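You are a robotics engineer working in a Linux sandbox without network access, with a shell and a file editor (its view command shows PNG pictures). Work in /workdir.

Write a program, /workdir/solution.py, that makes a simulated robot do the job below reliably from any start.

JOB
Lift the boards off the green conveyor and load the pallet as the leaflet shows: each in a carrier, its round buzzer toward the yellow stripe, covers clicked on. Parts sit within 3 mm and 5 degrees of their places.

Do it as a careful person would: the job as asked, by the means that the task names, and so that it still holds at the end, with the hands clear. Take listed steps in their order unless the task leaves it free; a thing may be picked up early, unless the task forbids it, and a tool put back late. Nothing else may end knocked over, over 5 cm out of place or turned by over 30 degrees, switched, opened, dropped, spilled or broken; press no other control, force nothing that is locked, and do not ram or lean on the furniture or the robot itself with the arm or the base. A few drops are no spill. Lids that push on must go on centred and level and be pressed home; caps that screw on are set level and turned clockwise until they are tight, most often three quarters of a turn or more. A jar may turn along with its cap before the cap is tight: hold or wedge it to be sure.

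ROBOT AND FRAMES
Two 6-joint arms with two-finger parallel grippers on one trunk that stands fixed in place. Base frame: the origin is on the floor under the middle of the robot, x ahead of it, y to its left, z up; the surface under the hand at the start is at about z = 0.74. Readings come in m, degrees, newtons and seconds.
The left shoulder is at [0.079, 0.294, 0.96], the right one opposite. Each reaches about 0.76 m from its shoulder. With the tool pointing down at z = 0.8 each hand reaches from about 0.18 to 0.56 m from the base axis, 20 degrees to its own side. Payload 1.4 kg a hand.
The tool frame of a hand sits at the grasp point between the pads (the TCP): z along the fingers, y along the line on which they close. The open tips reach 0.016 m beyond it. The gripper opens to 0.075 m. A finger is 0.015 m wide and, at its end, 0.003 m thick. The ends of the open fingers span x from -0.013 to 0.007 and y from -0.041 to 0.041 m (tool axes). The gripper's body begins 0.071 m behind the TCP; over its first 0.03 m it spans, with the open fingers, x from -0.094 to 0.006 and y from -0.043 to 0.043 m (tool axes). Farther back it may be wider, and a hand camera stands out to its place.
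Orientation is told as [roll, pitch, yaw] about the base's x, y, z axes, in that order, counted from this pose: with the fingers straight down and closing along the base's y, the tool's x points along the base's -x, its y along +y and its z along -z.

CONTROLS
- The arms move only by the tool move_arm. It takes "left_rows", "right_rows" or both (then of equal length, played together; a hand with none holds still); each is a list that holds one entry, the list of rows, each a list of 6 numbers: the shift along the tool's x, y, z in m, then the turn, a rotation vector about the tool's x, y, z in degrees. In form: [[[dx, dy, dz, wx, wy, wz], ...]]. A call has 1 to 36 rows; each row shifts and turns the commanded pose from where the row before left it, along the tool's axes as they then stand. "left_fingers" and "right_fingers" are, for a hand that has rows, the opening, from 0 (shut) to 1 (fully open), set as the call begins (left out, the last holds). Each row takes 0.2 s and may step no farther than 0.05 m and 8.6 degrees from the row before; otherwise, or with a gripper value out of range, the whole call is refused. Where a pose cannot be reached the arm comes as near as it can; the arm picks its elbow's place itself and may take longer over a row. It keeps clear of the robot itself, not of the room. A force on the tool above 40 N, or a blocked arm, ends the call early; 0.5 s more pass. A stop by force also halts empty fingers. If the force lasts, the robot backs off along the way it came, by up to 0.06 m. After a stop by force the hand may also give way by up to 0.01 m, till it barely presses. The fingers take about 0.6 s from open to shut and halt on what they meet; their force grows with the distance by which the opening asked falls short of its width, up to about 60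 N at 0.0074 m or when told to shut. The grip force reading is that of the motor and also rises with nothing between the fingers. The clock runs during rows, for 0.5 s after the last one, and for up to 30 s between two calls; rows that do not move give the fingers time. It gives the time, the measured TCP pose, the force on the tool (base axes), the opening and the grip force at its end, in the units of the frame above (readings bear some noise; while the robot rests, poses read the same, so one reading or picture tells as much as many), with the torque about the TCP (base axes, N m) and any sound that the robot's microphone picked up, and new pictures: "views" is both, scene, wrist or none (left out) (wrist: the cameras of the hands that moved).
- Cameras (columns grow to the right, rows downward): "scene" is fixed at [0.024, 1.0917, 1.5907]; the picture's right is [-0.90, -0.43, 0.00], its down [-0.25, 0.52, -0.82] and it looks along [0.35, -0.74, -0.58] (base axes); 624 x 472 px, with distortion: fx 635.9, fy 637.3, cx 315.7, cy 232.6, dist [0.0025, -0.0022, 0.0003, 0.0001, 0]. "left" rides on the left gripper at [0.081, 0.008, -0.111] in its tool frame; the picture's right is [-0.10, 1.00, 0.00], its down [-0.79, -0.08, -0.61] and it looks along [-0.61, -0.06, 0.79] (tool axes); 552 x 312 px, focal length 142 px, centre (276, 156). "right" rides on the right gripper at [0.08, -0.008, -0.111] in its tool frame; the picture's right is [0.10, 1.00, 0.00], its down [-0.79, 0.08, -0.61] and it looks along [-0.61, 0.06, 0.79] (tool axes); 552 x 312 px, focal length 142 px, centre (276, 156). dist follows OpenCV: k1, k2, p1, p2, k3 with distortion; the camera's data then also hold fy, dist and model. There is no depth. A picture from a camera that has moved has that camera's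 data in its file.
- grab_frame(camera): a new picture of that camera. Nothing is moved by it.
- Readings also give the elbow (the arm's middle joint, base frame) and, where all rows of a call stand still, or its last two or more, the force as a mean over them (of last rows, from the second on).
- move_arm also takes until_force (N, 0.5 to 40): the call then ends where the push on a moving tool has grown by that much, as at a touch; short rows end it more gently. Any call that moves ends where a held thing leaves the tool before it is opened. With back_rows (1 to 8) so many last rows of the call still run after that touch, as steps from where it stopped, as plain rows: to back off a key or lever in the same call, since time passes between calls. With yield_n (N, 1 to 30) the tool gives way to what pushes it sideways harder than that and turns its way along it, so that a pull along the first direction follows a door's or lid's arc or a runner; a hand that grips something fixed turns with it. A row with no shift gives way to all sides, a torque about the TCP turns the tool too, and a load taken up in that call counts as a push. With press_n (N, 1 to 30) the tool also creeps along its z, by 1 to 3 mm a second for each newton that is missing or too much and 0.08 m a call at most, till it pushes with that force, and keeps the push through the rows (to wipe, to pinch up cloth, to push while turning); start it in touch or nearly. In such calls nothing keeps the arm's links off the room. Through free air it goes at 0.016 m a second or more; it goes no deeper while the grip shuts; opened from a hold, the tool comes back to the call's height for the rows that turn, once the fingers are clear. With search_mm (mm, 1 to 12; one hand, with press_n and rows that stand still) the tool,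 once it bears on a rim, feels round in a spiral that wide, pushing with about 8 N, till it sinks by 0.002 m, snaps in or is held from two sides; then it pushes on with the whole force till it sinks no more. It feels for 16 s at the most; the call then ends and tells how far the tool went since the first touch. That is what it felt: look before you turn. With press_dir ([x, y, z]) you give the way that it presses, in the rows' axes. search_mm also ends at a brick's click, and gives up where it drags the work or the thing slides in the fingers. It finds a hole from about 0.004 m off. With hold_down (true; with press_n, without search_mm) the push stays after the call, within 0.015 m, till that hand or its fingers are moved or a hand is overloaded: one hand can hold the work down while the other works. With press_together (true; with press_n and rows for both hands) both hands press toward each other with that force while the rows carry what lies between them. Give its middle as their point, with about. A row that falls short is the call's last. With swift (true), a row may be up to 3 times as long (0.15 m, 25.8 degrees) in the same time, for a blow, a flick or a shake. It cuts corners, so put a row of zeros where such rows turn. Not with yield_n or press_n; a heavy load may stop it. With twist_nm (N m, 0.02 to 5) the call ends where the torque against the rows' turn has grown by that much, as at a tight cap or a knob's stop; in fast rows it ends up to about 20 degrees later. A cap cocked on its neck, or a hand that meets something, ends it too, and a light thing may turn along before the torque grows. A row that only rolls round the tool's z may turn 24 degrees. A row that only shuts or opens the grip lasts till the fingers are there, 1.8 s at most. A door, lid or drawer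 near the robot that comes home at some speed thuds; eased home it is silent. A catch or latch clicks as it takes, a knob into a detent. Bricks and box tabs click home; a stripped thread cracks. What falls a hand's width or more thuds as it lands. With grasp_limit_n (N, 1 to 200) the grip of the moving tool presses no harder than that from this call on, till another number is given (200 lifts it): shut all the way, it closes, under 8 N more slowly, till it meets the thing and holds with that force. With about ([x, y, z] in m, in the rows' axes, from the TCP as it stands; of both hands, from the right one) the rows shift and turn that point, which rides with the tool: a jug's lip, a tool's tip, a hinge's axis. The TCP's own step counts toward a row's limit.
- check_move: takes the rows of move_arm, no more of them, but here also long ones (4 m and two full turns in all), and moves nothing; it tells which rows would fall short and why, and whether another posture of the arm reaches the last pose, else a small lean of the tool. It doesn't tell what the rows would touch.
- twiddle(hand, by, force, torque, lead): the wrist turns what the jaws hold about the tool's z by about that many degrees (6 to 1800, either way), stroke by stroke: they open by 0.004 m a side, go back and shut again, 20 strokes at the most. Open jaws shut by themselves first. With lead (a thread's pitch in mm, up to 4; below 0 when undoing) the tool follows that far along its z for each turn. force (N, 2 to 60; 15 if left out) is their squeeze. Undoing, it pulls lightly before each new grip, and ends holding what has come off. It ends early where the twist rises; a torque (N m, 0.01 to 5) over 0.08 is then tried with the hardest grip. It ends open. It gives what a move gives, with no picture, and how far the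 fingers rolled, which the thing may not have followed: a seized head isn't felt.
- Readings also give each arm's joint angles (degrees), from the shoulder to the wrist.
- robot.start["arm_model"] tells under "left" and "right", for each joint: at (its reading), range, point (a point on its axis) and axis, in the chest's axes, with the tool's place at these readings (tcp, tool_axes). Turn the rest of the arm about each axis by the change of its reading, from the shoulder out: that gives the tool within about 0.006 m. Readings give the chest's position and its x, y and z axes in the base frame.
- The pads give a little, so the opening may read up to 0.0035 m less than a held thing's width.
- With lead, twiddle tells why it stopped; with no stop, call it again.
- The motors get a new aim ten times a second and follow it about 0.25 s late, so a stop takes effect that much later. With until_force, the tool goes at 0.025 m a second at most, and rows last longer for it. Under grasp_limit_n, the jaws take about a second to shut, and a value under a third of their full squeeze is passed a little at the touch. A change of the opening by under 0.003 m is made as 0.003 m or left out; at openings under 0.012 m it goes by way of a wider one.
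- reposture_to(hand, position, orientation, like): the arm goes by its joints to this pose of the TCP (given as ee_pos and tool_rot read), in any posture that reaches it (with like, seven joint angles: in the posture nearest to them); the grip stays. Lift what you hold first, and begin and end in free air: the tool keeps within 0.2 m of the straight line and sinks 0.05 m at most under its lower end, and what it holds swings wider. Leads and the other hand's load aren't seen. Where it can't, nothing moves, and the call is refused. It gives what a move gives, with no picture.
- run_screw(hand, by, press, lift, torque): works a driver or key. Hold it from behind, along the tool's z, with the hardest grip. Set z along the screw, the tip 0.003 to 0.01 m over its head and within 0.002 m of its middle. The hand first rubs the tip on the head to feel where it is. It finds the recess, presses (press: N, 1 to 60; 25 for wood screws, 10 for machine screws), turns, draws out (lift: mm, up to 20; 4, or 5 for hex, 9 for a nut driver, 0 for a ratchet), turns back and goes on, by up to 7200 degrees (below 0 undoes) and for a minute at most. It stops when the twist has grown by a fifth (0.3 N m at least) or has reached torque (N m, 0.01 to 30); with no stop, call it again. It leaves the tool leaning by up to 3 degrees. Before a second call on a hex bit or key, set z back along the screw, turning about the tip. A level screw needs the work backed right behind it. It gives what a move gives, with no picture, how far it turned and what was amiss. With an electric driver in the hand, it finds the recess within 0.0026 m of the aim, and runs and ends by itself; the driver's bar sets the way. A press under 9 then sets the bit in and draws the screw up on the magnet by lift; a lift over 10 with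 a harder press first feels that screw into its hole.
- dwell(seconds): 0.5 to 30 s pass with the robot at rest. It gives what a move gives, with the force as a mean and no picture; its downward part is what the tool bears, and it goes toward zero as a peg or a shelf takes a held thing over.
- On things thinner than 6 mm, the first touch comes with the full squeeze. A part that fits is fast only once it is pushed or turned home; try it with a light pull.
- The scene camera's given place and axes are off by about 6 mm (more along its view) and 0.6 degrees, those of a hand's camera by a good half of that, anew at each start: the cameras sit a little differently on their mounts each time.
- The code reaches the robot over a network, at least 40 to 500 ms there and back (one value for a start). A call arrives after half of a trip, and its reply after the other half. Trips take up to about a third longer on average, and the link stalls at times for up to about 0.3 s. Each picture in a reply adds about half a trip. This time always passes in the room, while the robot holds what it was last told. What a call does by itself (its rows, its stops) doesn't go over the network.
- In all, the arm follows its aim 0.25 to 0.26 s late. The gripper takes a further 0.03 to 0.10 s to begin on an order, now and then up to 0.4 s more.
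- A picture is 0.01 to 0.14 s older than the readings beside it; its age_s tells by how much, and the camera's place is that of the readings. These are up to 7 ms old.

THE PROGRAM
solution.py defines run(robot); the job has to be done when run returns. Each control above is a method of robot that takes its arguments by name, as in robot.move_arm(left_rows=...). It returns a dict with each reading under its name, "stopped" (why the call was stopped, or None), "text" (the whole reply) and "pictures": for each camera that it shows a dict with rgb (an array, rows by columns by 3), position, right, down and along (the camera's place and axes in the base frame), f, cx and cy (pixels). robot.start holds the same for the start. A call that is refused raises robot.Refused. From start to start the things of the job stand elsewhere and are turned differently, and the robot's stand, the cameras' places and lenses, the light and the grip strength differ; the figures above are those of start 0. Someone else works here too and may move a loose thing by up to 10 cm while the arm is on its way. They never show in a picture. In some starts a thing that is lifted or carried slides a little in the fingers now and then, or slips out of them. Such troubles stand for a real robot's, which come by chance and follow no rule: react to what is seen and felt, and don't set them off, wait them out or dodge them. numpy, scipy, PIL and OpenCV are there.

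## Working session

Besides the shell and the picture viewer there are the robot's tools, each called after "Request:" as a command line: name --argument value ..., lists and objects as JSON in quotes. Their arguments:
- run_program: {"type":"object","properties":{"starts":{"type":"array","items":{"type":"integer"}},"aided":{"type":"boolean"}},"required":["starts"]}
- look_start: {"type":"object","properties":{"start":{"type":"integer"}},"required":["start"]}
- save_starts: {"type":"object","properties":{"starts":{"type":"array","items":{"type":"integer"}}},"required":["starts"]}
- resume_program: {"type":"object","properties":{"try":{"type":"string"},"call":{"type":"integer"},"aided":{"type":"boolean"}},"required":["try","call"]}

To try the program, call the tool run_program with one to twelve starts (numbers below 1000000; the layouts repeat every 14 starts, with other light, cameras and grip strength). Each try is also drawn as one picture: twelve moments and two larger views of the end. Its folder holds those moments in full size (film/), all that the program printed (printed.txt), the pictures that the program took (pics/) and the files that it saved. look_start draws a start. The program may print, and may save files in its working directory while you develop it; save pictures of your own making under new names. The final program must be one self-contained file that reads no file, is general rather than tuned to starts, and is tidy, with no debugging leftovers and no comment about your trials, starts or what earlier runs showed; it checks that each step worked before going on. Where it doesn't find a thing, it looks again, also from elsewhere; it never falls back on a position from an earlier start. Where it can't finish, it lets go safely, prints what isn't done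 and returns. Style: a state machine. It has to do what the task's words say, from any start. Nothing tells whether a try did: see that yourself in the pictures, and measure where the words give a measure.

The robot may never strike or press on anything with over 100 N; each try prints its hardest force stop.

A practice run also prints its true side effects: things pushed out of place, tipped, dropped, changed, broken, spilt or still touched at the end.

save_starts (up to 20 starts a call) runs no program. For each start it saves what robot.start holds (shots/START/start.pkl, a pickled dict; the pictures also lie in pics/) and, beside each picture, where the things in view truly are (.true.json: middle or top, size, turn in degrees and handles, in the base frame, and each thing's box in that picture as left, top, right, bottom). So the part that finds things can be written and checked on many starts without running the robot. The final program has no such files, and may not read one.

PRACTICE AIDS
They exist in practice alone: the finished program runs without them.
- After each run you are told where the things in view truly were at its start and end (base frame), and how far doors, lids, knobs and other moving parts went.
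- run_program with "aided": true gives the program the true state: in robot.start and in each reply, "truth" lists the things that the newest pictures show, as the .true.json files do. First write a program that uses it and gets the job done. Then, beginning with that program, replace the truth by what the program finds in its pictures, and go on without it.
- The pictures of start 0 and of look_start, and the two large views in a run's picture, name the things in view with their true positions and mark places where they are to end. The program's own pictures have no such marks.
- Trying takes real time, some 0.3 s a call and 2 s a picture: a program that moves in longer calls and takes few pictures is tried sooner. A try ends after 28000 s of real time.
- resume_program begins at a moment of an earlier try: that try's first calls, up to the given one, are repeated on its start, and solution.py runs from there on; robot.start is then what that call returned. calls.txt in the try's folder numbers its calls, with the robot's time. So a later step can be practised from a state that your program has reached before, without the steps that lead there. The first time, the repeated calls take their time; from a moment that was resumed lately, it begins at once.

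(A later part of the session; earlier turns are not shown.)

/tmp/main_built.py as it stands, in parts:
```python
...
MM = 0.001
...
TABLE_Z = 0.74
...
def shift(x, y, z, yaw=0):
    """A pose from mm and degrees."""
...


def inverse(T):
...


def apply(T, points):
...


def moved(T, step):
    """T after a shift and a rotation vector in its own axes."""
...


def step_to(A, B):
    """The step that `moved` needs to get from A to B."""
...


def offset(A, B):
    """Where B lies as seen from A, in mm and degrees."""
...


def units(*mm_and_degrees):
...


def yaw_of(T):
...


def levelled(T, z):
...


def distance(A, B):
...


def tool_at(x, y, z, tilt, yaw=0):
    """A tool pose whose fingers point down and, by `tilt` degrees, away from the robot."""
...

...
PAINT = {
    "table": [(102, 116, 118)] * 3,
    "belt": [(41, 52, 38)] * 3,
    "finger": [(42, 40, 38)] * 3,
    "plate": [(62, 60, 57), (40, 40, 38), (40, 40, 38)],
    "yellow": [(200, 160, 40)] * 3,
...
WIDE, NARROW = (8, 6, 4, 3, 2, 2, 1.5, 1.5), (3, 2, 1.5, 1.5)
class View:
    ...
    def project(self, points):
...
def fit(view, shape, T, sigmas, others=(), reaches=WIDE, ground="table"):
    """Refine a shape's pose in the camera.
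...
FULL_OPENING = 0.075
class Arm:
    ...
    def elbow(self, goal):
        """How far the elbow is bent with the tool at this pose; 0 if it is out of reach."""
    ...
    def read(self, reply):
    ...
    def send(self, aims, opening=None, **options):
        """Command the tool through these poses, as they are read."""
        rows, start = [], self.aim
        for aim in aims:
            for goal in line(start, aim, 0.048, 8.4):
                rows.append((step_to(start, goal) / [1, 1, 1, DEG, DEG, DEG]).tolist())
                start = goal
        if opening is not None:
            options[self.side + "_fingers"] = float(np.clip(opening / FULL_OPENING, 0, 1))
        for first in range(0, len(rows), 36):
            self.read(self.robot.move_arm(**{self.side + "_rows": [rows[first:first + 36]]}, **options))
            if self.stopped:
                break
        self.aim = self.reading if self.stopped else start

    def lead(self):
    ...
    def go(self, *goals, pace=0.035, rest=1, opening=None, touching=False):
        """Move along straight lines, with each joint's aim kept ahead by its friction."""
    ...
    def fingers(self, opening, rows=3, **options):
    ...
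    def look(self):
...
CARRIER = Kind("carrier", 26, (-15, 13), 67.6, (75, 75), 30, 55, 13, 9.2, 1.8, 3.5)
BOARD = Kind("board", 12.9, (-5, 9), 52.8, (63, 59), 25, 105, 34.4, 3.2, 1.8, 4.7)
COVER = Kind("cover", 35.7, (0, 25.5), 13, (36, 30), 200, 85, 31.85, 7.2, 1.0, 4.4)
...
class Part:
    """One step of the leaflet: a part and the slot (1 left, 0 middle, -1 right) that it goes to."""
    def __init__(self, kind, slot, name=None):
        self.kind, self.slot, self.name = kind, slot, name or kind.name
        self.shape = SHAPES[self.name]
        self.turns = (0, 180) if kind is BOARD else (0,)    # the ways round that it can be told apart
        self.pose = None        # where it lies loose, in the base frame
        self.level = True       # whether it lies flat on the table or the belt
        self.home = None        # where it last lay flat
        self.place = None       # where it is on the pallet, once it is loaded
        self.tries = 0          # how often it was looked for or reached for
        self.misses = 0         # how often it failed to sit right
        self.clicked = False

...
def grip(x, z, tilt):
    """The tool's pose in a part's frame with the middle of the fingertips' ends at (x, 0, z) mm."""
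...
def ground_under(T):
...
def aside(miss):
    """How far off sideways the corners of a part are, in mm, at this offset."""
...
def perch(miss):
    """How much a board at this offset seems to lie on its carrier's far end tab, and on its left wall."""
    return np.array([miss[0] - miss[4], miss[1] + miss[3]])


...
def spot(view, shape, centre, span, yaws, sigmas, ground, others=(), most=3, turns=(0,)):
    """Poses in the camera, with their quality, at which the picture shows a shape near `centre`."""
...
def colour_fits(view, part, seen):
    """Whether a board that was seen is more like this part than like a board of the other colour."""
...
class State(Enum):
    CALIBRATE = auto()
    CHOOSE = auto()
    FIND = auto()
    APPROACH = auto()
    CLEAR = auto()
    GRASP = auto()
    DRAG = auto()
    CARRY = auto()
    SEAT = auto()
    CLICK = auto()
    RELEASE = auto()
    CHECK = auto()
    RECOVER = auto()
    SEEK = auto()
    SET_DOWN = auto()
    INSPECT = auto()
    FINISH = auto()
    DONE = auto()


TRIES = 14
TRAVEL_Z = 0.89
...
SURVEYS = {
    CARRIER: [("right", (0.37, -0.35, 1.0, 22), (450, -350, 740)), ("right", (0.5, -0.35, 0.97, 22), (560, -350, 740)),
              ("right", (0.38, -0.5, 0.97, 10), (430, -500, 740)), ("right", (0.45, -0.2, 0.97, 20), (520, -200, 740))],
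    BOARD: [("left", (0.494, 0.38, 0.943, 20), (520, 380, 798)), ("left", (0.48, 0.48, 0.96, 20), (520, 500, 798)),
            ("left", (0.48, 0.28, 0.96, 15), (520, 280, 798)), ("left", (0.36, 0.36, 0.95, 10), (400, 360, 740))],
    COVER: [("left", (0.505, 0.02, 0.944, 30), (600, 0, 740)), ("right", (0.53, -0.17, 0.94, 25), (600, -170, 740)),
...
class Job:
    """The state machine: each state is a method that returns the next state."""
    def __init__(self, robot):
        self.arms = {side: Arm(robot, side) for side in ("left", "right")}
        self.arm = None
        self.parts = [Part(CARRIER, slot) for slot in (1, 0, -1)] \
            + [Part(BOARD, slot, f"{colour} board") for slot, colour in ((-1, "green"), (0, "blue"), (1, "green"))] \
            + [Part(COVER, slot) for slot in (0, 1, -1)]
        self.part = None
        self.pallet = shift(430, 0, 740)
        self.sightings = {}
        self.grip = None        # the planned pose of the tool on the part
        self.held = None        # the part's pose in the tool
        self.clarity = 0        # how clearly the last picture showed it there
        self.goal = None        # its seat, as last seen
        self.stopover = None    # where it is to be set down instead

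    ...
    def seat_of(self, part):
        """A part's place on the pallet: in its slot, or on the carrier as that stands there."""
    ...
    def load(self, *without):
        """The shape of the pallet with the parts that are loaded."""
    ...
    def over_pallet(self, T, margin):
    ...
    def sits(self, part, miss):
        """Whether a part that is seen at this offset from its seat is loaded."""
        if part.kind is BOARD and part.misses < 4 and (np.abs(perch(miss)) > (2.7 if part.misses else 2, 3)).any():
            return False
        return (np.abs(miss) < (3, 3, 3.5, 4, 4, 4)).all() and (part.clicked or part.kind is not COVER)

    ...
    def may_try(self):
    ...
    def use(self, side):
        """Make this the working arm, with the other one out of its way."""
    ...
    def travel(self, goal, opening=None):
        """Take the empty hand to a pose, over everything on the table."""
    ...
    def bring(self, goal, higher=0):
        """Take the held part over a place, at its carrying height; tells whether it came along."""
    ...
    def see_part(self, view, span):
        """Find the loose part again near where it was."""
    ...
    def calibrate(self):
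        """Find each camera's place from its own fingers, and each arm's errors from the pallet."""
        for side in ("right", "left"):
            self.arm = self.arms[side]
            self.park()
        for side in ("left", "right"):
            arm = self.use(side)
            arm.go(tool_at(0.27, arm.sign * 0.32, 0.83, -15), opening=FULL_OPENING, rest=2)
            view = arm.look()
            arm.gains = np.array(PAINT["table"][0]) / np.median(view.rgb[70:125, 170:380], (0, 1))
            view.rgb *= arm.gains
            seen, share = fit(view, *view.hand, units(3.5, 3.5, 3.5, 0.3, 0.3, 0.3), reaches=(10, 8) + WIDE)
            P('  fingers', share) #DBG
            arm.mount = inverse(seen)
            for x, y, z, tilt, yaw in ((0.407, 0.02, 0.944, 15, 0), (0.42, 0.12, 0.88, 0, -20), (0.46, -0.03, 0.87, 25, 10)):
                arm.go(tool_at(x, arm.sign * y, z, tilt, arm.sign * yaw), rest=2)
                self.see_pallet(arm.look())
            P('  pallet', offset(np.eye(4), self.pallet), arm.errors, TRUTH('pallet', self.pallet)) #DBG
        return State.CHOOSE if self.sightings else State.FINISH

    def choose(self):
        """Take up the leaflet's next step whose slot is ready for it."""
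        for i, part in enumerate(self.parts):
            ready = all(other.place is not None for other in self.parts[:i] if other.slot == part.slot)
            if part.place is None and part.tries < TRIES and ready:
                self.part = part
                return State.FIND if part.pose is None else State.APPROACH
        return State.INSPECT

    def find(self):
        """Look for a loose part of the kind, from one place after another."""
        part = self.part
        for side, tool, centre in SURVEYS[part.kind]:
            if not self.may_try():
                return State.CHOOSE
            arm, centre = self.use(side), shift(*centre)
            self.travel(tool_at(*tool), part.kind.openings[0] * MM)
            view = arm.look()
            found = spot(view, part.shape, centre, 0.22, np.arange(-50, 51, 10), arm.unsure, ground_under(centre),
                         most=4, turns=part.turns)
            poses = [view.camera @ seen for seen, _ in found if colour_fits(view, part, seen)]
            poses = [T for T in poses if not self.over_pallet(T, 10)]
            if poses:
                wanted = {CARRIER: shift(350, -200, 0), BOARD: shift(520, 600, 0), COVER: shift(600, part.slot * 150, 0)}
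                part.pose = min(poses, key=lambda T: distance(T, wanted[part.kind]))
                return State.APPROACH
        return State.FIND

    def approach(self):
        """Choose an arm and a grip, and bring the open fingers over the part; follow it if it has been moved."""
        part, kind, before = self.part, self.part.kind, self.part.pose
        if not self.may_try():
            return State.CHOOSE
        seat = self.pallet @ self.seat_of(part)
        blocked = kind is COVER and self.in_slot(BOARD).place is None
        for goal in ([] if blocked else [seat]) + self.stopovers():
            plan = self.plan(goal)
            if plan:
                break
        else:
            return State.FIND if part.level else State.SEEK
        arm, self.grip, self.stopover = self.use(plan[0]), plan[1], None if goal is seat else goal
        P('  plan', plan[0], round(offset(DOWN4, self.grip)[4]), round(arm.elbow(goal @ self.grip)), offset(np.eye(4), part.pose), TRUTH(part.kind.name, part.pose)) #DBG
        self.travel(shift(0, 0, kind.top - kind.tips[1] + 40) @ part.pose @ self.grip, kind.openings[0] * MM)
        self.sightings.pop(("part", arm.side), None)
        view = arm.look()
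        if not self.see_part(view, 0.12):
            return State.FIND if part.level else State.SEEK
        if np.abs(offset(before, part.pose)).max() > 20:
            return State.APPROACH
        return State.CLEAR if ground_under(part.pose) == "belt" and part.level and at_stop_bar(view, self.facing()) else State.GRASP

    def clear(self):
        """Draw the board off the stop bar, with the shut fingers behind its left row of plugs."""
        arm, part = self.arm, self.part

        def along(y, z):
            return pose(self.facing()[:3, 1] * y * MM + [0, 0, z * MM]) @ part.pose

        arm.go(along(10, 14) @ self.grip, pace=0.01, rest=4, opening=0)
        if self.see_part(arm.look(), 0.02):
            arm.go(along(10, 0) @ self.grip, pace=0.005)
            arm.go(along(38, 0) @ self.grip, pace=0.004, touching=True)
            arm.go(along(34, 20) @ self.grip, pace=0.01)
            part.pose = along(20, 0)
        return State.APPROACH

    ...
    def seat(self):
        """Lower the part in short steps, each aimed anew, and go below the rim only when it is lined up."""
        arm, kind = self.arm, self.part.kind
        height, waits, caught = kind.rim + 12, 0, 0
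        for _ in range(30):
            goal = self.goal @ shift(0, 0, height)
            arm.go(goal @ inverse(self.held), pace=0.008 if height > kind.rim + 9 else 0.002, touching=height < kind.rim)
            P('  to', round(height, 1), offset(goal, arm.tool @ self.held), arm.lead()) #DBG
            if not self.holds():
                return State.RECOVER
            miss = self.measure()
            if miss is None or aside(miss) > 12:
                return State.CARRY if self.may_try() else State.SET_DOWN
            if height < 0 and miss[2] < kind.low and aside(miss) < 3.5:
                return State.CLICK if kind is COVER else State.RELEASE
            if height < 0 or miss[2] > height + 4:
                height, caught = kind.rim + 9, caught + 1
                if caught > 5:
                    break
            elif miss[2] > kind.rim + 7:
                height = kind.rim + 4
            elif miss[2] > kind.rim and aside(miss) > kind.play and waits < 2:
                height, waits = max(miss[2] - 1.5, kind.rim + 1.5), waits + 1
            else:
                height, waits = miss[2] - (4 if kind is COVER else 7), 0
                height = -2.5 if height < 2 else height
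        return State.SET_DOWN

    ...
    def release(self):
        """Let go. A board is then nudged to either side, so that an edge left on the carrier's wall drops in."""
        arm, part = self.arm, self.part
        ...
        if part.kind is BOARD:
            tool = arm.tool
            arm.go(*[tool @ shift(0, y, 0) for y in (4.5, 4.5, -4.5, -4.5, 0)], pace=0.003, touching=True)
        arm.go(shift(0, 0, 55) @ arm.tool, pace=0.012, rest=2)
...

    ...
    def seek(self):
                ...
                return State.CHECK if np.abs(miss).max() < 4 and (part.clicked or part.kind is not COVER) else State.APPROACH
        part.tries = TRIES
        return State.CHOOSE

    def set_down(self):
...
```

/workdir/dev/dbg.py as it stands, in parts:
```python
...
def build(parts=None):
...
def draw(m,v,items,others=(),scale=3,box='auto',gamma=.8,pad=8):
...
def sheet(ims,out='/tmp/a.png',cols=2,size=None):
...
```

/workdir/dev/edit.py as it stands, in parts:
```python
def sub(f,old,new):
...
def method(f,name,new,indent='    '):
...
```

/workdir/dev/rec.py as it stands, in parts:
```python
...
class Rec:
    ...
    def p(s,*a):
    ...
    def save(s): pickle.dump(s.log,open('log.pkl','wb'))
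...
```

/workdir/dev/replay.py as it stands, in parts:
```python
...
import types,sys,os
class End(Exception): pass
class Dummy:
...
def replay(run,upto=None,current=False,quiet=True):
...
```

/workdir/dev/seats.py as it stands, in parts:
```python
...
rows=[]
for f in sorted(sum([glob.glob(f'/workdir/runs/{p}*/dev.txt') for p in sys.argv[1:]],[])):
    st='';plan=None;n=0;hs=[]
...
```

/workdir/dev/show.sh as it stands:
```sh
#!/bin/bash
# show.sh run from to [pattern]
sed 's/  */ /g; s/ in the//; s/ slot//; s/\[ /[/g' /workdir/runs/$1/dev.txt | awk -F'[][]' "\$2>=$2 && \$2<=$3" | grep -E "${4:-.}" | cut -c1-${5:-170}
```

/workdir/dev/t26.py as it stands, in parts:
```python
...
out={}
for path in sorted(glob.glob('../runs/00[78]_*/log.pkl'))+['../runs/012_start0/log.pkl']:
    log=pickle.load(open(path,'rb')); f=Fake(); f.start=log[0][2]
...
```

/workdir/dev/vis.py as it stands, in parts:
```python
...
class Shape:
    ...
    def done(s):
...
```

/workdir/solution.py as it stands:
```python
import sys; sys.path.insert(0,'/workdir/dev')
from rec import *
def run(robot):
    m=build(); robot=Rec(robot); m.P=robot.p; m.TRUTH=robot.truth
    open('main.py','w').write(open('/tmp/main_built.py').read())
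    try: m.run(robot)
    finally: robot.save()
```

```bash
cd /workdir/dev; grep -H "CHECKED.*board" ../runs/0{17,21}*/dev.txt | sed 's/..\/runs\///; s/\/dev.txt//; s/  */ /g; s/ in the//; s/ slot//; s/CHECKED//; s/ board//; s/\[ /[/g' | cut -c1-170
```

```text
017_start1:[111]  green right [-0.19 -1.2 -0.1 -0.31 0.21 -0.23] 1.44 [] ([0.384, -0.112, 0.781], -14.0, 0, [0.775, 0.788])
017_start1:[139]  blue middle [-1.54 -0.18 0.08 -0.86 0.47 0.13] 1.55 [] ([0.411, -0.01, 0.766], -15.0, 0, [0.753, 0.779])
017_start1:[181]  green left [-1.98 -1.13 1.07 -0.72 1.53 -0.07] 1.51 [] ([0.438, 0.089, 0.766], -15.0, 0, [0.753, 0.779])
017_start1:[331]  green left [1.06 -0.11 -0.84 -1.01 0.77 0.08] 1.56 ['snap', 'pop'] ([0.438, 0.089, 0.781], -15.0, 0, [0.775, 0.788])
017_start12:[113]  green right [0.84 0.26 -0.65 -0.18 -0.04 -0.38] 1.49 [] ([0.42, -0.124, 0.766], -9.0, 0, [0.753, 0.779])
017_start12:[135]  blue middle [-0.21 -0.99 -0.77 -0.24 0.14 0.07] 1.54 [] ([0.435, -0.02, 0.766], -9.0, 0, [0.753, 0.779])
017_start12:[161]  green left [-0.55 -1.09 -0.92 -0.2 0.23 -0.12] 1.48 [] ([0.451, 0.082, 0.766], -9.0, 0, [0.753, 0.779])
017_start3:[130]  green right [-0.1 0.66 -0.72 -0.44 0.24 -0.15] 1.47 [] ([0.421, -0.102, 0.766], 5.0, 0, [0.753, 0.779])
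017_start3:[155]  blue middle [-0.79 -1.3 0.43 -0.35 0.55 -0.17] 1.4 [] ([0.412, 0.0, 0.781], 5.0, 0, [0.775, 0.788])
017_start3:[183]  green left [-2.22 0.66 0.45 -0.47 1.87 0.04] 1.46 [] ([0.403, 0.104, 0.766], 5.0, 0, [0.753, 0.779])
017_start3:[203]  green left [-0.95 -0.02 0.06 -0.32 0.4 -0.09] 1.46 [] ([0.402, 0.105, 0.766], 5.0, 0, [0.753, 0.779])
017_start4:[124]  green right [2.02 0.36 0.77 -0.05 -2.01 -0.59] 1.46 [] ([0.411, -0.121, 0.766], -3.0, 0, [0.753, 0.779])
017_start4:[160]  green right [0.24 0.17 -1.84 0.18 0.13 0.23] 1.44 [] ([0.411, -0.121, 0.781], -3.0, 0, [0.775, 0.788])
017_start4:[205]  green right [-0.46 -1.11 -2.17 -0.69 0.09 -0.06] 1.43 [] ([0.41, -0.122, 0.766], -3.0, 0, [0.753, 0.779])
017_start4:[227]  green right [0.74 -0.73 -2.21 -0.19 -0.46 0.45] 1.37 [] ([0.41, -0.122, 0.766], -3.0, 0, [0.753, 0.779])
017_start4:[260]  blue middle [0.38 -1.04 -0.73 -0.97 0.15 -0.3 ] 1.4 [] ([0.417, -0.018, 0.781], -3.0, 0, [0.775, 0.788])
017_start4:[282]  green left [-0.73 -0.9 -0.71 -0.17 0.13 0. ] 1.42 [] ([0.423, 0.087, 0.766], -3.0, 0, [0.753, 0.779])
021_start2:[172]  green right [-0.35 -0.82 -0.74 -0.21 1.2 -0.07] 1.43 [] ([0.398, -0.089, 0.783], -12.0, 2, [0.775, 0.791])
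021_start2:[194]  blue middle [-0.79 -0.19 -0.91 0.06 -0.19 0.1 ] 1.51 [] ([0.42, 0.015, 0.781], -12.0, 0, [0.775, 0.788])
021_start2:[218]  green left [-0.66 0.38 -1.42 -0.84 -0.09 0.1 ] 1.49 [] ([0.442, 0.116, 0.781], -12.0, 0, [0.775, 0.788])
021_start5:[130]  green right [-0.11 0.1 0.65 -2.98 -0.17 -0.23] 0 [] ([0.468, -0.126, 0.783], 2.0, 3, [0.775, 0.791])
021_start5:[153]  green right [-2.1 -2.16 3.79 -1.71 -0.19 -0.05] 1.14 [] ([0.468, -0.123, 0.783], 1.0, 3, [0.775, 0.791])
021_start5:[169]  green right [1.39 1.08 -2.72 0.19 -0.37 -0.3 ] 1.23 [] ([0.467, -0.12, 0.781], 1.0, 0, [0.775, 0.788])
021_start5:[193]  blue middle [-0.4 -1.29 -0.51 -0.53 -0.11 -0.29] 1.39 [] ([0.466, -0.019, 0.781], 1.0, 0, [0.775, 0.788])
021_start6:[222]  green right [1.8 -0.16 1.84 -0.26 -3.51 -0.28] 1.19 [] ([0.425, -0.073, 0.783], -10.0, 2, [0.775, 0.791])
021_start6:[237]  green right [0.24 0.2 -3.14 1.9 0.01 0.53] 1.32 [] ([0.419, -0.072, 0.781], -9.0, 0, [0.775, 0.788])
021_start6:[264]  blue middle [-0.34 -0.62 -0.46 -0.06 -0.01 0.18] 1.48 [] ([0.437, 0.031, 0.781], -9.0, 0, [0.775, 0.788])
021_start6:[288]  green left [-0.84 -0.97 -1.31 -0.01 0.21 -0.05] 1.4 [] ([0.453, 0.133, 0.781], -10.0, 0, [0.775, 0.788])
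021_start7:[161]  green right [0.89 -1.17 -1.05 -0.17 -0.16 -0.26] 1.27 [] ([0.404, -0.088, 0.781], -12.0, 0, [0.775, 0.788])
021_start7:[185]  blue middle [0.46 -0.76 -0.56 -0.16 -0.09 -0.07] 1.39 [] ([0.428, 0.014, 0.781], -13.0, 0, [0.775, 0.788])
021_start7:[207]  green left [-1.98 -0.3 -0.25 0.78 1.15 0.41] 1.23 [] ([0.447, 0.115, 0.783], -13.0, 2, [0.775, 0.791])
021_start7:[221]  green left [1.35 0.9 -1.3 -0.81 -0.13 -0.01] 1.44 [] ([0.452, 0.116, 0.781], -13.0, 0, [0.775, 0.788])
021_start8:[121]  green right [-0. 0.42 1.01 1.55 0. 0.42] 1.39 [] ([0.406, -0.08, 0.783], -14.0, 3, [0.775, 0.791])
021_start8:[146]  blue middle [-0.84 0.54 -0.69 -0.73 -0.19 -0.33] 1.48 [] ([0.433, 0.021, 0.781], -15.0, 0, [0.775, 0.788])
021_start8:[168]  green left [-0.91 -1.18 0.12 -0.94 1.47 -0.09] 1.34 [] ([0.459, 0.12, 0.783], -15.0, 2, [0.775, 0.791])
021_start8:[182]  green left [1.51 0.31 -1.13 -0.57 0.08 -0.18] 1.43 [] ([0.463, 0.121, 0.781], -15.0, 0, [0.775, 0.788])
```

```bash
cd /workdir/dev; cat > t44.py <<'E'
from replay import *
ims=[]
for run,c in (('021_start2',172),('021_start8',121),('021_start6',237)):
    m,job,fits=replay(run,c+1)
    F=[f for f in fits if f['call']==c]
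    for f in F: print(run,f['name'],f['by'],round(f['q'],2),m.offset(f['T0'],f['T']))
    b=F[-1]; car=[f for f in F if f['name']=='carrier'][0]
    im=draw(m,b['view'],[(b['shape'],b['T']),(car['shape'],car['T'])],[b['view'].hand],7,pad=6); ims+=[im]
    q=b['view'].project(m.apply(car['T'],np.concatenate([s[1] for s in car['shape'].solids]))); lo=(q.min(0)-6).astype(int); hi=(q.max(0)+6).astype(int)
    ims+=[draw(m,b['view'],[],[],7,box=(*lo,*hi))]
sheet(ims,cols=2,size=620)
E
time python3 t44.py
```

```text
021_start2 pallet see_pallet 0.81 [ 1.33  2.65  2.67 -0.06 -0.04  0.23]
021_start2 carrier see_seat 0.75 [ 0.24 -0.83  0.    0.   -0.    0.21]
021_start2 green board judge 0.69 [-0.35 -0.82 -0.74 -0.21  1.2  -0.07]
021_start8 pallet see_pallet 0.81 [ 2.05  3.21  1.76 -0.11 -0.08  0.28]
021_start8 carrier see_seat 0.83 [-0.03 -0.1   0.    0.   -0.    0.05]
021_start8 green board judge 0.65 [-0.    0.42  1.01  1.55  0.    0.42]
021_start6 pallet see_pallet 0.83 [ 0.59 -0.22  0.94  0.06 -0.1  -0.04]
021_start6 carrier see_seat 0.81 [-1.59  0.48 -0.   -0.   -0.    0.03]
021_start6 green board judge 0.6 [ 0.24  0.2  -3.14  1.9   0.01  0.53]
real	1m4.418s
user	1m3.551s
sys	0m0.456s
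```

View /tmp/a.png

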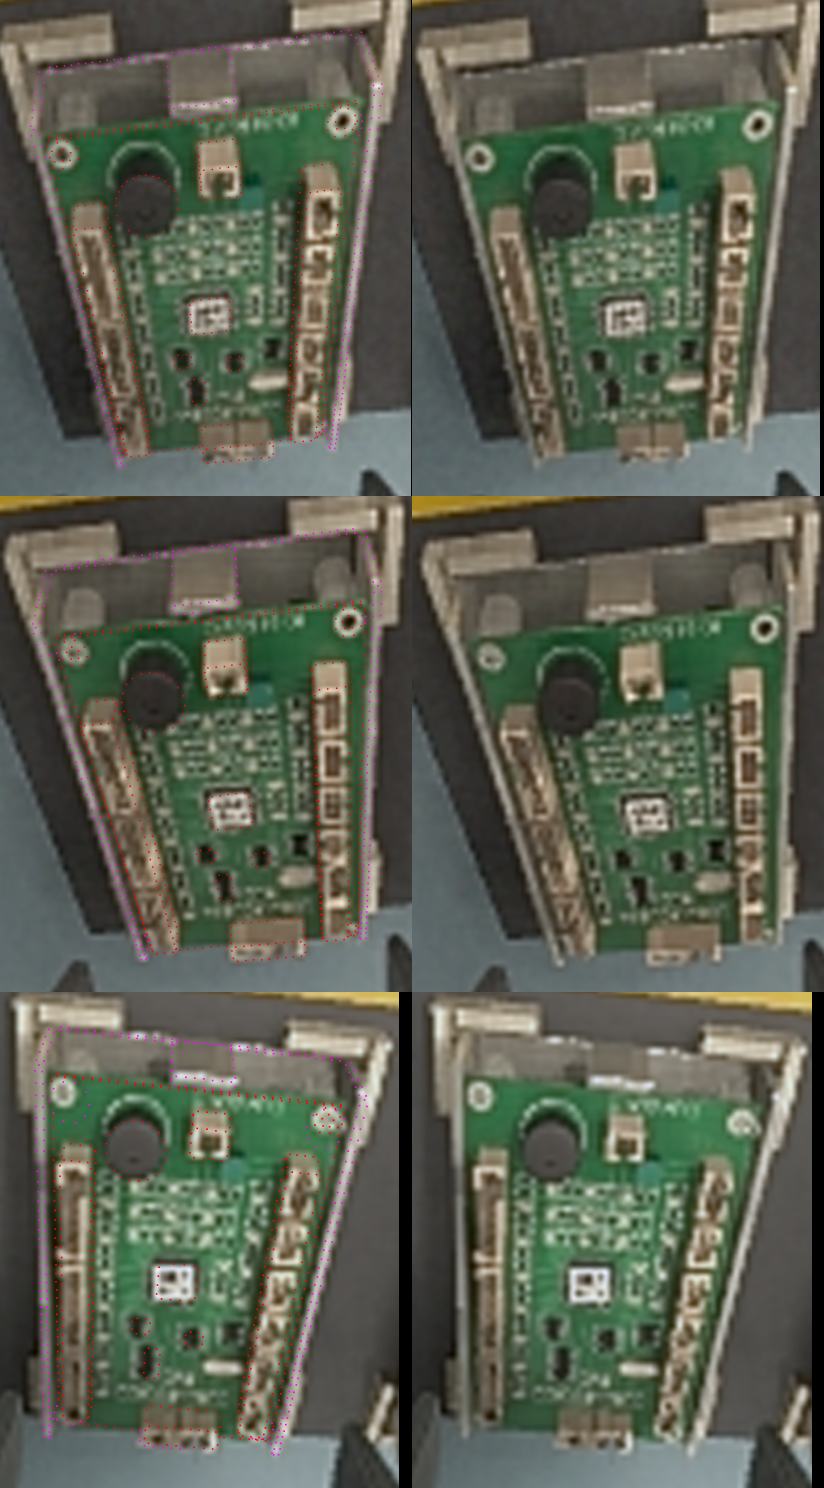

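```bash
cd /workdir/dev; cp -r src old/src_021; cat > e1.py <<'E'
from edit import *
method('f','plan','''
    def plan(self, goal, back=0):
        """The arm and the most upright grip with which it works easily at the part and at a goal, or None.

        The grip lies `back` mm nearer than usual, and keeps the camera above the pallet's load.
        """
        part, (x, z) = self.part, self.part.kind.tips
        tops = [other.kind.seat + other.kind.top for other in self.parts if other.place is not None]
        headroom = TABLE_Z + (max(tops, default=CARRIER.top) + 16) * MM
        turn = shift(0, 0, 0, 180 if abs(yaw_of(part.pose)) > 115 else 0)
        options = []
        for side, arm in self.arms.items():
            for tilt in range(6, 47, 2):
                G = turn @ grip(x - back, z, tilt)
                if (part.pose @ G @ arm.told_mount)[2, 3] < headroom:
                    break
                here, there = (arm.elbow(T @ G) and min(arm.elbow(T @ G), arm.elbow(shift(0, 0, 50) @ T @ G))
                               for T in (part.pose, goal))
                if min(here, there) > 24:
                    strain = np.maximum([tilt - 28, 55 - here, 40 - here, 62 - there, 44 - there], 0)
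                    options.append((tilt + strain @ [1, 0.5, 1, 1, 1.5], side, G))
                if min(here, there) > 62:
                    break
        return min(options, key=lambda option: option[0])[1:] if options else None
''')
sub('f',"plan = self.plan(goal)\n","plan = self.plan(goal, 18 if kind is COVER and goal is not seat else 0)\n")
sub('f',"[Part(CARRIER, slot) for slot in (1, 0, -1)]","[Part(CARRIER, slot) for slot in (0, 1, -1)]")
sub('f',"    FIND = auto()\n","    HAND_ON = auto()\n    FIND = auto()\n")
sub('f',"TRIES = 14","TRIES = 20")
method('f','choose','''
    def choose(self):
        """Take up the leaflet's next step whose slot is ready for it."""
        for i, part in enumerate(self.parts):
            ready = all(other.place is not None for other in self.parts[:i] if other.slot == part.slot)
            if part.place is None and part.tries < TRIES and ready:
                self.part = part
                if part.pose is not None:
                    return State.APPROACH
                return State.HAND_ON if part.kind is CARRIER and part.slot == 1 else State.FIND
        return State.INSPECT

    def hand_on(self):
        """If the right arm hardly reaches the left slot, the left arm fills that from the middle one."""
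        part, middle = self.part, self.parts[0]
        if middle.place is None or self.arms["right"].elbow(self.pallet @ self.seat_of(part) @ grip(*CARRIER.tips, 26)) > 55:
            return State.FIND
        part.pose, part.level = self.pallet @ middle.place, False
        self.parts[0] = Part(CARRIER, 0)
        return State.APPROACH
''')
method('f','find','''
    def find(self):
        """Look for a loose part of the kind, each time from another place."""
        part = self.part
        if not self.may_try():
            return State.CHOOSE
        side, tool, centre = SURVEYS[part.kind][part.surveys % len(SURVEYS[part.kind])]
        part.surveys += 1
        arm, centre = self.use(side), shift(*centre)
        self.travel(tool_at(*tool), part.kind.openings[0] * MM)
        view = arm.look()
        found = spot(view, part.shape, centre, 0.22, np.arange(-50, 51, 10), arm.unsure, ground_under(centre),
                     most=4, turns=part.turns)
        poses = [view.camera @ seen for seen, _ in found if colour_fits(view, part, seen)]
        poses = [T for T in poses if not self.over_pallet(T, 10)]
        if not poses:
            return State.FIND
        wanted = {CARRIER: shift(350, -200, 0), BOARD: shift(520, 600, 0), COVER: shift(600, part.slot * 150, 0)}
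        part.pose, part.level = min(poses, key=lambda T: distance(T, wanted[part.kind])), True
        return State.APPROACH
''')
sub('e',"        self.tries = 0 ","        self.surveys = 0        # how often the table was searched for it\n        self.tries = 0 ")
sub('f',"""        if not self.see_part(view, 0.12):
            return State.FIND if part.level else State.SEEK""","""        if not self.see_part(view, 0.12):
            return State.SEEK""")
sub('f',"""        else:
            return State.FIND if part.level else State.SEEK""","""        else:
            return State.FIND if part.level else State.SEEK""")
sub('f',"""        part.tries = TRIES
        return State.CHOOSE
""","""        return State.FIND
""")
sub('f',"""        arm.go(along(10, 14) @ self.grip, pace=0.01, rest=4, opening=0)
        if self.see_part(arm.look(), 0.02):
""","""        arm.go(along(10, 14) @ self.grip, pace=0.01)
        if self.see_part(arm.look(), 0.02):
            arm.go(along(10, 14) @ self.grip, rest=4, opening=0)
""")
sub('f',"""            goal = self.goal @ shift(0, 0, height)
""","""            goal = self.goal @ shift((0, 0, 1.5, -1.5, 0, 0)[caught] * kind.play, 0, height)
""")
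sub('f',"miss[2] < kind.low and aside(miss) < 3.5:","miss[2] < kind.low and aside(miss) < 3.5 + caught:")
sub('f',"""            elif miss[2] > kind.rim and aside(miss) > kind.play and waits < 2:""","""            elif miss[2] > kind.rim and aside(miss - aim) > kind.play and waits < 2:""")
sub('f',"""            goal = self.goal @ shift((0, 0, 1.5, -1.5, 0, 0)[caught] * kind.play, 0, height)
""","""            aim = np.array([(0, 0, 1.2, -1.2, 0, 0)[caught] * kind.play, 0, height, 0, 0, 0])
            goal = self.goal @ shift(*aim[:3])
""")
sub('f',"""            tool = arm.tool
            arm.go(*[tool @ shift(0, y, 0) for y in (4.5, 4.5, -4.5, -4.5, 0)], pace=0.003, touching=True)""",
"""            tool = arm.tool @ shift(0, np.clip(-offset(self.goal, part.pose)[1], -2, 2), 0)
            arm.go(*[tool @ shift(0, y, 0) for y in (6, 6, -6, -6, 0)], pace=0.003, touching=True)""")
sub('f',"""(np.abs(perch(miss)) > (2.7 if part.misses else 2, 3)).any():""","""(np.abs(perch(miss)) > ((2.7, 3) if part.misses else (1.3, 1.8))).any():""")
sub('e',"""    return np.array([miss[0] - miss[4], miss[1] + miss[3]])""","""    return np.array([miss[0] - miss[4], miss[1] + miss[3] + 0.7])""")
sub('f',"""            arm.go(tool_at(0.27, arm.sign * 0.32, 0.83, -15), opening=FULL_OPENING, rest=2)
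            view = arm.look()
            arm.gains = np.array(PAINT["table"][0]) / np.median(view.rgb[70:125, 170:380], (0, 1))
            view.rgb *= arm.gains
            seen, share = fit(view, *view.hand, units(3.5, 3.5, 3.5, 0.3, 0.3, 0.3), reaches=(10, 8) + WIDE)
            P('  fingers', share) #DBG
            arm.mount = inverse(seen)
""","""            for y in (0.32, 0.4, 0.24):
                arm.go(tool_at(0.27, arm.sign * y, 0.83, -15), opening=FULL_OPENING, rest=2)
                view = arm.look()
                gains = np.array(PAINT["table"][0]) / np.median(view.rgb[70:125, 170:380], (0, 1))
                view.rgb *= gains
                seen, share = fit(view, *view.hand, units(3.5, 3.5, 3.5, 0.3, 0.3, 0.3), reaches=(10, 8) + WIDE)
                P('  fingers', share) #DBG
                if share > 0.65:
                    arm.mount, arm.gains = inverse(seen), gains
                    break
""")
sub('d',"""            self.read(self.robot.move_arm(**{self.side + "_rows": [rows[first:first + 36]]}, **options))
""","""            try:
                self.read(self.robot.move_arm(**{self.side + "_rows": [rows[first:first + 36]]}, **options))
            except self.robot.Refused:
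                self.stopped = "refused"
""")
E
python3 e1.py; cat >> rec.py <<'E'
def inject(m,rec,seed,kinds=('carrier','board','cover'),p=.5,lo=.15):
    "practice only: let some parts fall on their way"
    rng=np.random.default_rng(seed); bring=m.Job.bring; done=set()
    def f(job,goal,higher=0):
        part,arm=job.part,job.arm; key=str(part)
        if key in done or part.kind.name not in kinds: return bring(job,goal,higher)
        done.add(key)
        if rng.random()>p: return bring(job,goal,higher)
        T=arm.tool@job.held; u=rng.uniform(lo,1.0)
        mid=m.moved(m.levelled(T,goal[2,3]),m.step_to(m.levelled(T,goal[2,3]),goal)*u)
        if not bring(job,mid): return False
        rec.p('injected',round(u,2))
        arm.fingers((part.kind.width+7)*m.MM,2); arm.fingers(0,5)
        return False
    m.Job.bring=f
E
sed -i 's/class End(Exception): pass/class End(BaseException): pass/' replay.py
cat > build.py <<'E'
import glob,re
src=''.join(open(f).read() for f in sorted(glob.glob('/workdir/dev/src/*.py')))
out=''.join(l for l in src.splitlines(True) if '#DBG' not in l)
open('/workdir/dev/final.py','w').write(out); compile(out,'final','exec'); print(len(out.splitlines()),'lines')
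E
python3 build.py; cp final.py ../solution.py
```

```text
1327 lines
```

```bash
cd /workdir/dev; cat > wrapper_inj.py <<'E'
import sys; sys.path.insert(0,'/workdir/dev')
from rec import *
def run(robot):
    m=build(); robot=Rec(robot); m.P=robot.p; m.TRUTH=robot.truth
    open('main.py','w').write(open('/tmp/main_built.py').read())
    seed=int(abs(sum(robot.start['left_ee_pos']))*1e4)+SEED
    robot.p('seed',seed); inject(m,robot,seed,p=PROB)
    try: m.run(robot)
    finally: robot.save()
SEED=0; PROB=.35
E
cp wrapper.py ../solution.py
```

```text
(no output)
```

Request:
run_program --starts '[2,5,6,9]' --aided true

```text
start 2: the program ran to its end; ended at 682 s after 386 calls; force stops 0; side effects: none; picture: runs/022_start2/film.png
truly, at the start (base frame, m): board pallet middle [0.417, 0.015, 0.751], turned -102.0 degrees; aluminium board carrier middle [0.531, -0.24, 0.753], turned -105.0 degrees; aluminium board carrier middle [0.485, -0.348, 0.753], turned -81.0 degrees; aluminium board carrier middle [0.628, -0.458, 0.753], turned -59.0 degrees; green controller board middle [0.521, 0.363, 0.805], turned -79.0 degrees; blue controller board middle [0.521, 0.496, 0.805], turned -96.0 degrees; green controller board middle [0.52, 0.275, 0.805], turned -93.0 degrees; transit cover middle [0.61, 0.107, 0.758], turned -112.0 degrees; transit cover middle [0.643, -0.017, 0.758], turned -86.0 degrees; transit cover middle [0.646, -0.122, 0.758], turned -101.0 degrees
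truly, at the end (base frame, m): board pallet middle [0.417, 0.015, 0.751], turned -102.0 degrees; aluminium board carrier middle [0.445, 0.115, 0.766], turned -102.0 degrees; aluminium board carrier middle [0.421, 0.014, 0.766], turned -103.0 degrees; aluminium board carrier middle [0.653, -0.474, 0.753], turned -57.0 degrees; green controller board middle [0.445, 0.114, 0.781], turned -102.0 degrees; blue controller board middle [0.422, 0.015, 0.781], turned -103.0 degrees; green controller board middle [0.52, 0.275, 0.805], turned -93.0 degrees; transit cover middle [0.445, 0.115, 0.79], turned -102.0 degrees; transit cover middle [0.421, 0.014, 0.79], turned -103.0 degrees; transit cover middle [0.646, -0.122, 0.758], turned -101.0 degrees
Not done: the carrier in the right slot.
Not done: the green board in the right slot.
Not done: the cover in the right slot.

start 5: the program ran to its end; ended at 494 s after 289 calls; force stops 0; side effects: none; picture: runs/022_start5/film.png
truly, at the start (base frame, m): board pallet middle [0.461, -0.018, 0.751], turned -89.0 degrees; aluminium board carrier middle [0.459, -0.244, 0.753], turned -102.0 degrees; aluminium board carrier middle [0.532, -0.345, 0.753], turned -92.0 degrees; aluminium board carrier middle [0.46, -0.465, 0.753], turned -104.0 degrees; green controller board middle [0.521, 0.364, 0.805], turned -84.0 degrees; blue controller board middle [0.516, 0.486, 0.805], turned -99.0 degrees; green controller board middle [0.512, 0.26, 0.805], turned -90.0 degrees; transit cover middle [0.61, 0.121, 0.758], turned -98.0 degrees; transit cover middle [0.61, 0.012, 0.758], turned -105.0 degrees; transit cover middle [0.609, -0.146, 0.758], turned -95.0 degrees
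truly, at the end (base frame, m): board pallet middle [0.461, -0.018, 0.751], turned -89.0 degrees; aluminium board carrier middle [0.466, -0.017, 0.766], turned -89.0 degrees; aluminium board carrier middle [0.465, 0.086, 0.766], turned -89.0 degrees; aluminium board carrier middle [0.468, -0.122, 0.766], turned -89.0 degrees; green controller board middle [0.468, -0.123, 0.781], turned -89.0 degrees; blue controller board middle [0.467, -0.018, 0.781], turned -89.0 degrees; green controller board middle [0.466, 0.085, 0.781], turned -89.0 degrees; transit cover middle [0.465, 0.086, 0.79], turned -90.0 degrees; transit cover middle [0.466, -0.017, 0.79], turned -89.0 degrees; transit cover middle [0.468, -0.122, 0.79], turned -89.0 degrees

start 6: the program ran to its end; ended at 609 s after 307 calls; force stops 0; side effects: none; picture: runs/022_start6/film.png
truly, at the start (base frame, m): board pallet middle [0.434, 0.032, 0.751], turned -100.0 degrees; aluminium board carrier middle [0.591, -0.227, 0.753], turned -60.0 degrees; aluminium board carrier middle [0.429, -0.233, 0.753], turned -89.0 degrees; aluminium board carrier middle [0.428, -0.343, 0.753], turned -126.0 degrees; green controller board middle [0.51, 0.369, 0.805], turned -81.0 degrees; blue controller board middle [0.512, 0.489, 0.805], turned -96.0 degrees; green controller board middle [0.522, 0.284, 0.805], turned -91.0 degrees; transit cover middle [0.601, 0.092, 0.758], turned -81.0 degrees; transit cover middle [0.608, -0.006, 0.758], turned -89.0 degrees; transit cover middle [0.611, -0.106, 0.758], turned -89.0 degrees
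truly, at the end (base frame, m): board pallet middle [0.434, 0.031, 0.751], turned -100.0 degrees; aluminium board carrier middle [0.421, -0.072, 0.766], turned -99.0 degrees; aluminium board carrier middle [0.456, 0.133, 0.766], turned -99.0 degrees; aluminium board carrier middle [0.437, 0.031, 0.766], turned -100.0 degrees; green controller board middle [0.42, -0.072, 0.781], turned -99.0 degrees; blue controller board middle [0.438, 0.03, 0.781], turned -100.0 degrees; green controller board middle [0.457, 0.133, 0.781], turned -99.0 degrees; transit cover middle [0.456, 0.133, 0.79], turned -100.0 degrees; transit cover middle [0.437, 0.031, 0.79], turned -100.0 degrees; transit cover middle [0.421, -0.072, 0.79], turned -99.0 degrees

start 9: the program ran to its end; ended at 575 s after 343 calls; force stops 0; side effects: none; picture: runs/022_start9/film.png
truly, at the start (base frame, m): board pallet middle [0.429, 0.019, 0.751], turned -78.0 degrees; aluminium board carrier middle [0.591, -0.249, 0.753], turned -94.0 degrees; aluminium board carrier middle [0.457, -0.223, 0.753], turned -100.0 degrees; aluminium board carrier middle [0.408, -0.391, 0.753], turned -64.0 degrees; green controller board middle [0.528, 0.363, 0.805], turned -86.0 degrees; blue controller board middle [0.515, 0.449, 0.805], turned -88.0 degrees; green controller board middle [0.508, 0.277, 0.805], turned -95.0 degrees; transit cover middle [0.61, 0.142, 0.758], turned -108.0 degrees; transit cover middle [0.638, -0.005, 0.758], turned -96.0 degrees; transit cover middle [0.6, -0.1, 0.758], turned -89.0 degrees
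truly, at the end (base frame, m): board pallet middle [0.429, 0.019, 0.751], turned -78.0 degrees; aluminium board carrier middle [0.454, -0.082, 0.766], turned -78.0 degrees; aluminium board carrier middle [0.434, 0.019, 0.766], turned -78.0 degrees; aluminium board carrier middle [0.412, 0.122, 0.766], turned -78.0 degrees; green controller board middle [0.453, -0.082, 0.781], turned -78.0 degrees; blue controller board middle [0.435, 0.018, 0.781], turned -78.0 degrees; green controller board middle [0.413, 0.123, 0.781], turned -78.0 degrees; transit cover middle [0.412, 0.122, 0.79], turned -79.0 degrees; transit cover middle [0.434, 0.019, 0.79], turned -78.0 degrees; transit cover middle [0.454, -0.082, 0.79], turned -78.0 degrees
```

```bash
cd /workdir/dev; ./flow.sh 022; python3 seats.py 022; ./show.sh 022_start2 74 100 "." 150 | grep -v "judge\|colour" | head -60
```

```text
022_start2: 42:choose>HAND_ON cL, 42:hand_on>APPROACH cL, 109:grasp>APPROACH cR, 111:approach>APPROACH cR, 111:approach>FIND cR, 113:approach>FIND cR, 115:approach>FIND cR, 117:find>FIND cR, 123:grasp>APPROACH cR, 125:approach>SEEK cR, 133:seek>FIND cR, 135:approach>FIND cR, 137:approach>FIND cR, 137:find>CHOOSE cR, 142:approach>APPROACH bM, 155:grasp>APPROACH bM, 201:check>APPROACH gL, 208:grasp>DRAG gL, 211:drag>RELEASE gL, 225:grasp>SET_DOWN vM, 231:set_down>CHOOSE vM, 231:choose>APPROACH vM, 242:grasp>APPROACH vM, 253:grasp>APPROACH vM, 264:grasp>APPROACH vM, 279:grasp>APPROACH vM, 294:grasp>APPROACH vM, 305:<left the tool>, 305:carry>RECOVER vM, 307:recover>SEEK vM, 309:seek>APPROACH vM, (long seat vM 322-348)
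022_start5: 44:choose>HAND_ON cL, 44:hand_on>FIND cL, 50:grasp>APPROACH cL, 52:approach>APPROACH cL, 145:check>APPROACH bM, 153:grasp>DRAG bM, 156:drag>RELEASE bM, 165:approach>CLEAR gL, 171:clear>APPROACH gL, (long seat vM 208-226)
022_start6: 42:choose>HAND_ON cL, 42:hand_on>APPROACH cL, 94:approach>APPROACH cR, 196:check>APPROACH gL, 203:grasp>DRAG gL, 206:drag>RELEASE gL
022_start9: 42:choose>HAND_ON cL, 42:hand_on>FIND cL, (long seat cL 54-86), 140:check>APPROACH gR, 148:grasp>DRAG gR, 151:drag>RELEASE gR, 180:check>APPROACH bM, 187:grasp>DRAG bM, 190:drag>RELEASE bM, (long seat vL 260-278), 313:< blocked>, 317:check>APPROACH vR
c 6/92:6 6/84:4 6/84:5 6/87:4 8/67:5 10/66:4 10/67:4 14/66:4 14/66:4 16/68:4 16/88:4 28/63:4 30/64:16^^^
g 6/86:3 6/69:4 6/78:3 6/97:3 8/75:3 14/78:7^ 16/89:5 20/66:4 20/66:4 28/57:4 40/58:3
v 6/70:13^ 10/69:4 26/106:4 26/115:9^ 28/114:6 28/100:5 28/106:5 30/112:5 30/101:5 36/86:9 38/86:6 42/104:6
[75] above [0.29 -1.24 23.07 -0.17 0.01 0.39]
[76] down [-0.68 1.03 0.85 -0.04 -0.1 0.02]
[77] opening 0.0676
[78] held 0.61 [3.2 0.32 -1.3 -0.17 -0.69 -0.31]
[78] CARRY carrier middle
[81] pallet 0.9 [-2.07 4.13 0.12 -0.01 -0.12 1.71]
[81] held 0.67 [1.43 -0.1 0.3 -0.17 0.49 0.12]
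[81] miss [-0.24 -6.95 40.51 -0.3 1.49 -1.21] [-2.7 -2.8 -1.5] ([0.419, 0.007, 0.806], -14.0, 2, [0.792, 0.821])
[81] SEAT carrier middle
[82] to 21.2 [-1.08 -2.17 -3.98 -0.39 0.33 -0.19] [0.41 0.9 0.09 -0.43 0.72 -0.61]
[83] pallet 0.89 [-0.08 0.18 -0.13 0.02 -0.03 0.12]
[83] held 0.7 [1.17 -0.18 0.43 -0.23 0.24 0. ]
[83] miss [-1.14 -2.23 17.28 -0.5 0.06 -0.36] [0.4 -0.1 -0.4] ([0.419, 0.012, 0.783], -13.0, 1, [0.769, 0.796])
[84] to 13.2 [0.01 1.34 1.09 0.32 -0.09 0.12] [0.19 1.23 0.12 -0.24 -0.46 -0.49]
[85] pallet 0.89 [-0.66 -0.13 0.11 0.14 0.16 -0.03]
[85] held 0.7 [1.4 -0.11 0.42 -0.23 0.12 0. ]
[85] miss [0.62 1.52 14.03 0.13 -0.35 0.16] [-0.2 0.8 -0.7] ([0.421, 0.015, 0.78], -12.0, 0, [0.767, 0.793])
[86] to 7.0 [1.13 -0.58 0.51 0.18 -0.26 -0.05] [-0.09 1.5 -0.39 0.18 -0.61 -0.12]
[87] pallet 0.89 [1.56 -0.73 -0.04 -0.01 0.02 -0.25]
[87] held 0.69 [1.13 -0.16 0.4 -0.22 0.17 -0.07]
[87] miss [-0.91 0.3 7.48 0.19 -0.24 0.18] [-0.6 0.4 0.2] ([0.42, 0.015, 0.773], -12.0, 0, [0.76, 0.786])
[88] to -2.5 [0.32 0.29 2.79 0.1 -0.13 -0.09] [-0.31 1.47 -1.05 -0.57 -0.58 0.07]
[89] pallet 0.86 [0.58 -0.26 0. 0.01 -0.02 -0.11]
[89] held 0.65 [1.59 -0.16 0.45 -0.08 -0.44 -0.23]
[89] miss [0.39 0.38 0.35 0.19 -0.76 -0.06] [-3. -2.5 0.7] ([0.421, 0.014, 0.766], -12.0, 0, [0.753, 0.779])
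[89] RELEASE carrier middle
[91] CHECK carrier middle
[92] pallet 0.9 [0.78 0.16 0.79 0.11 -0.04 -0.03]
[92] CHECKED carrier middle [-0.03 0.64 0.48 0.09 -0.73 -0.17] 1.62 [] ([0.421, 0.015, 0.766], -13.0, 0, [0.753, 0.779])
[92] CHOOSE carrier middle
[92] FIND carrier right
[94] APPROACH carrier right
[94] plan right -34 119 [626.04 -459.63 739.47 0.06 0.08 31.48] ([0.628, -0.458, 0.753], 31.0, 0, [0.74, 0.766])
[96] GRASP carrier right
[98] above [-2.65 -4.13 25.42 -0.03 -0.27 -0.28]
[100] above [1.37 -2.7 21.94 -0.54 -0.43 0.12]
```

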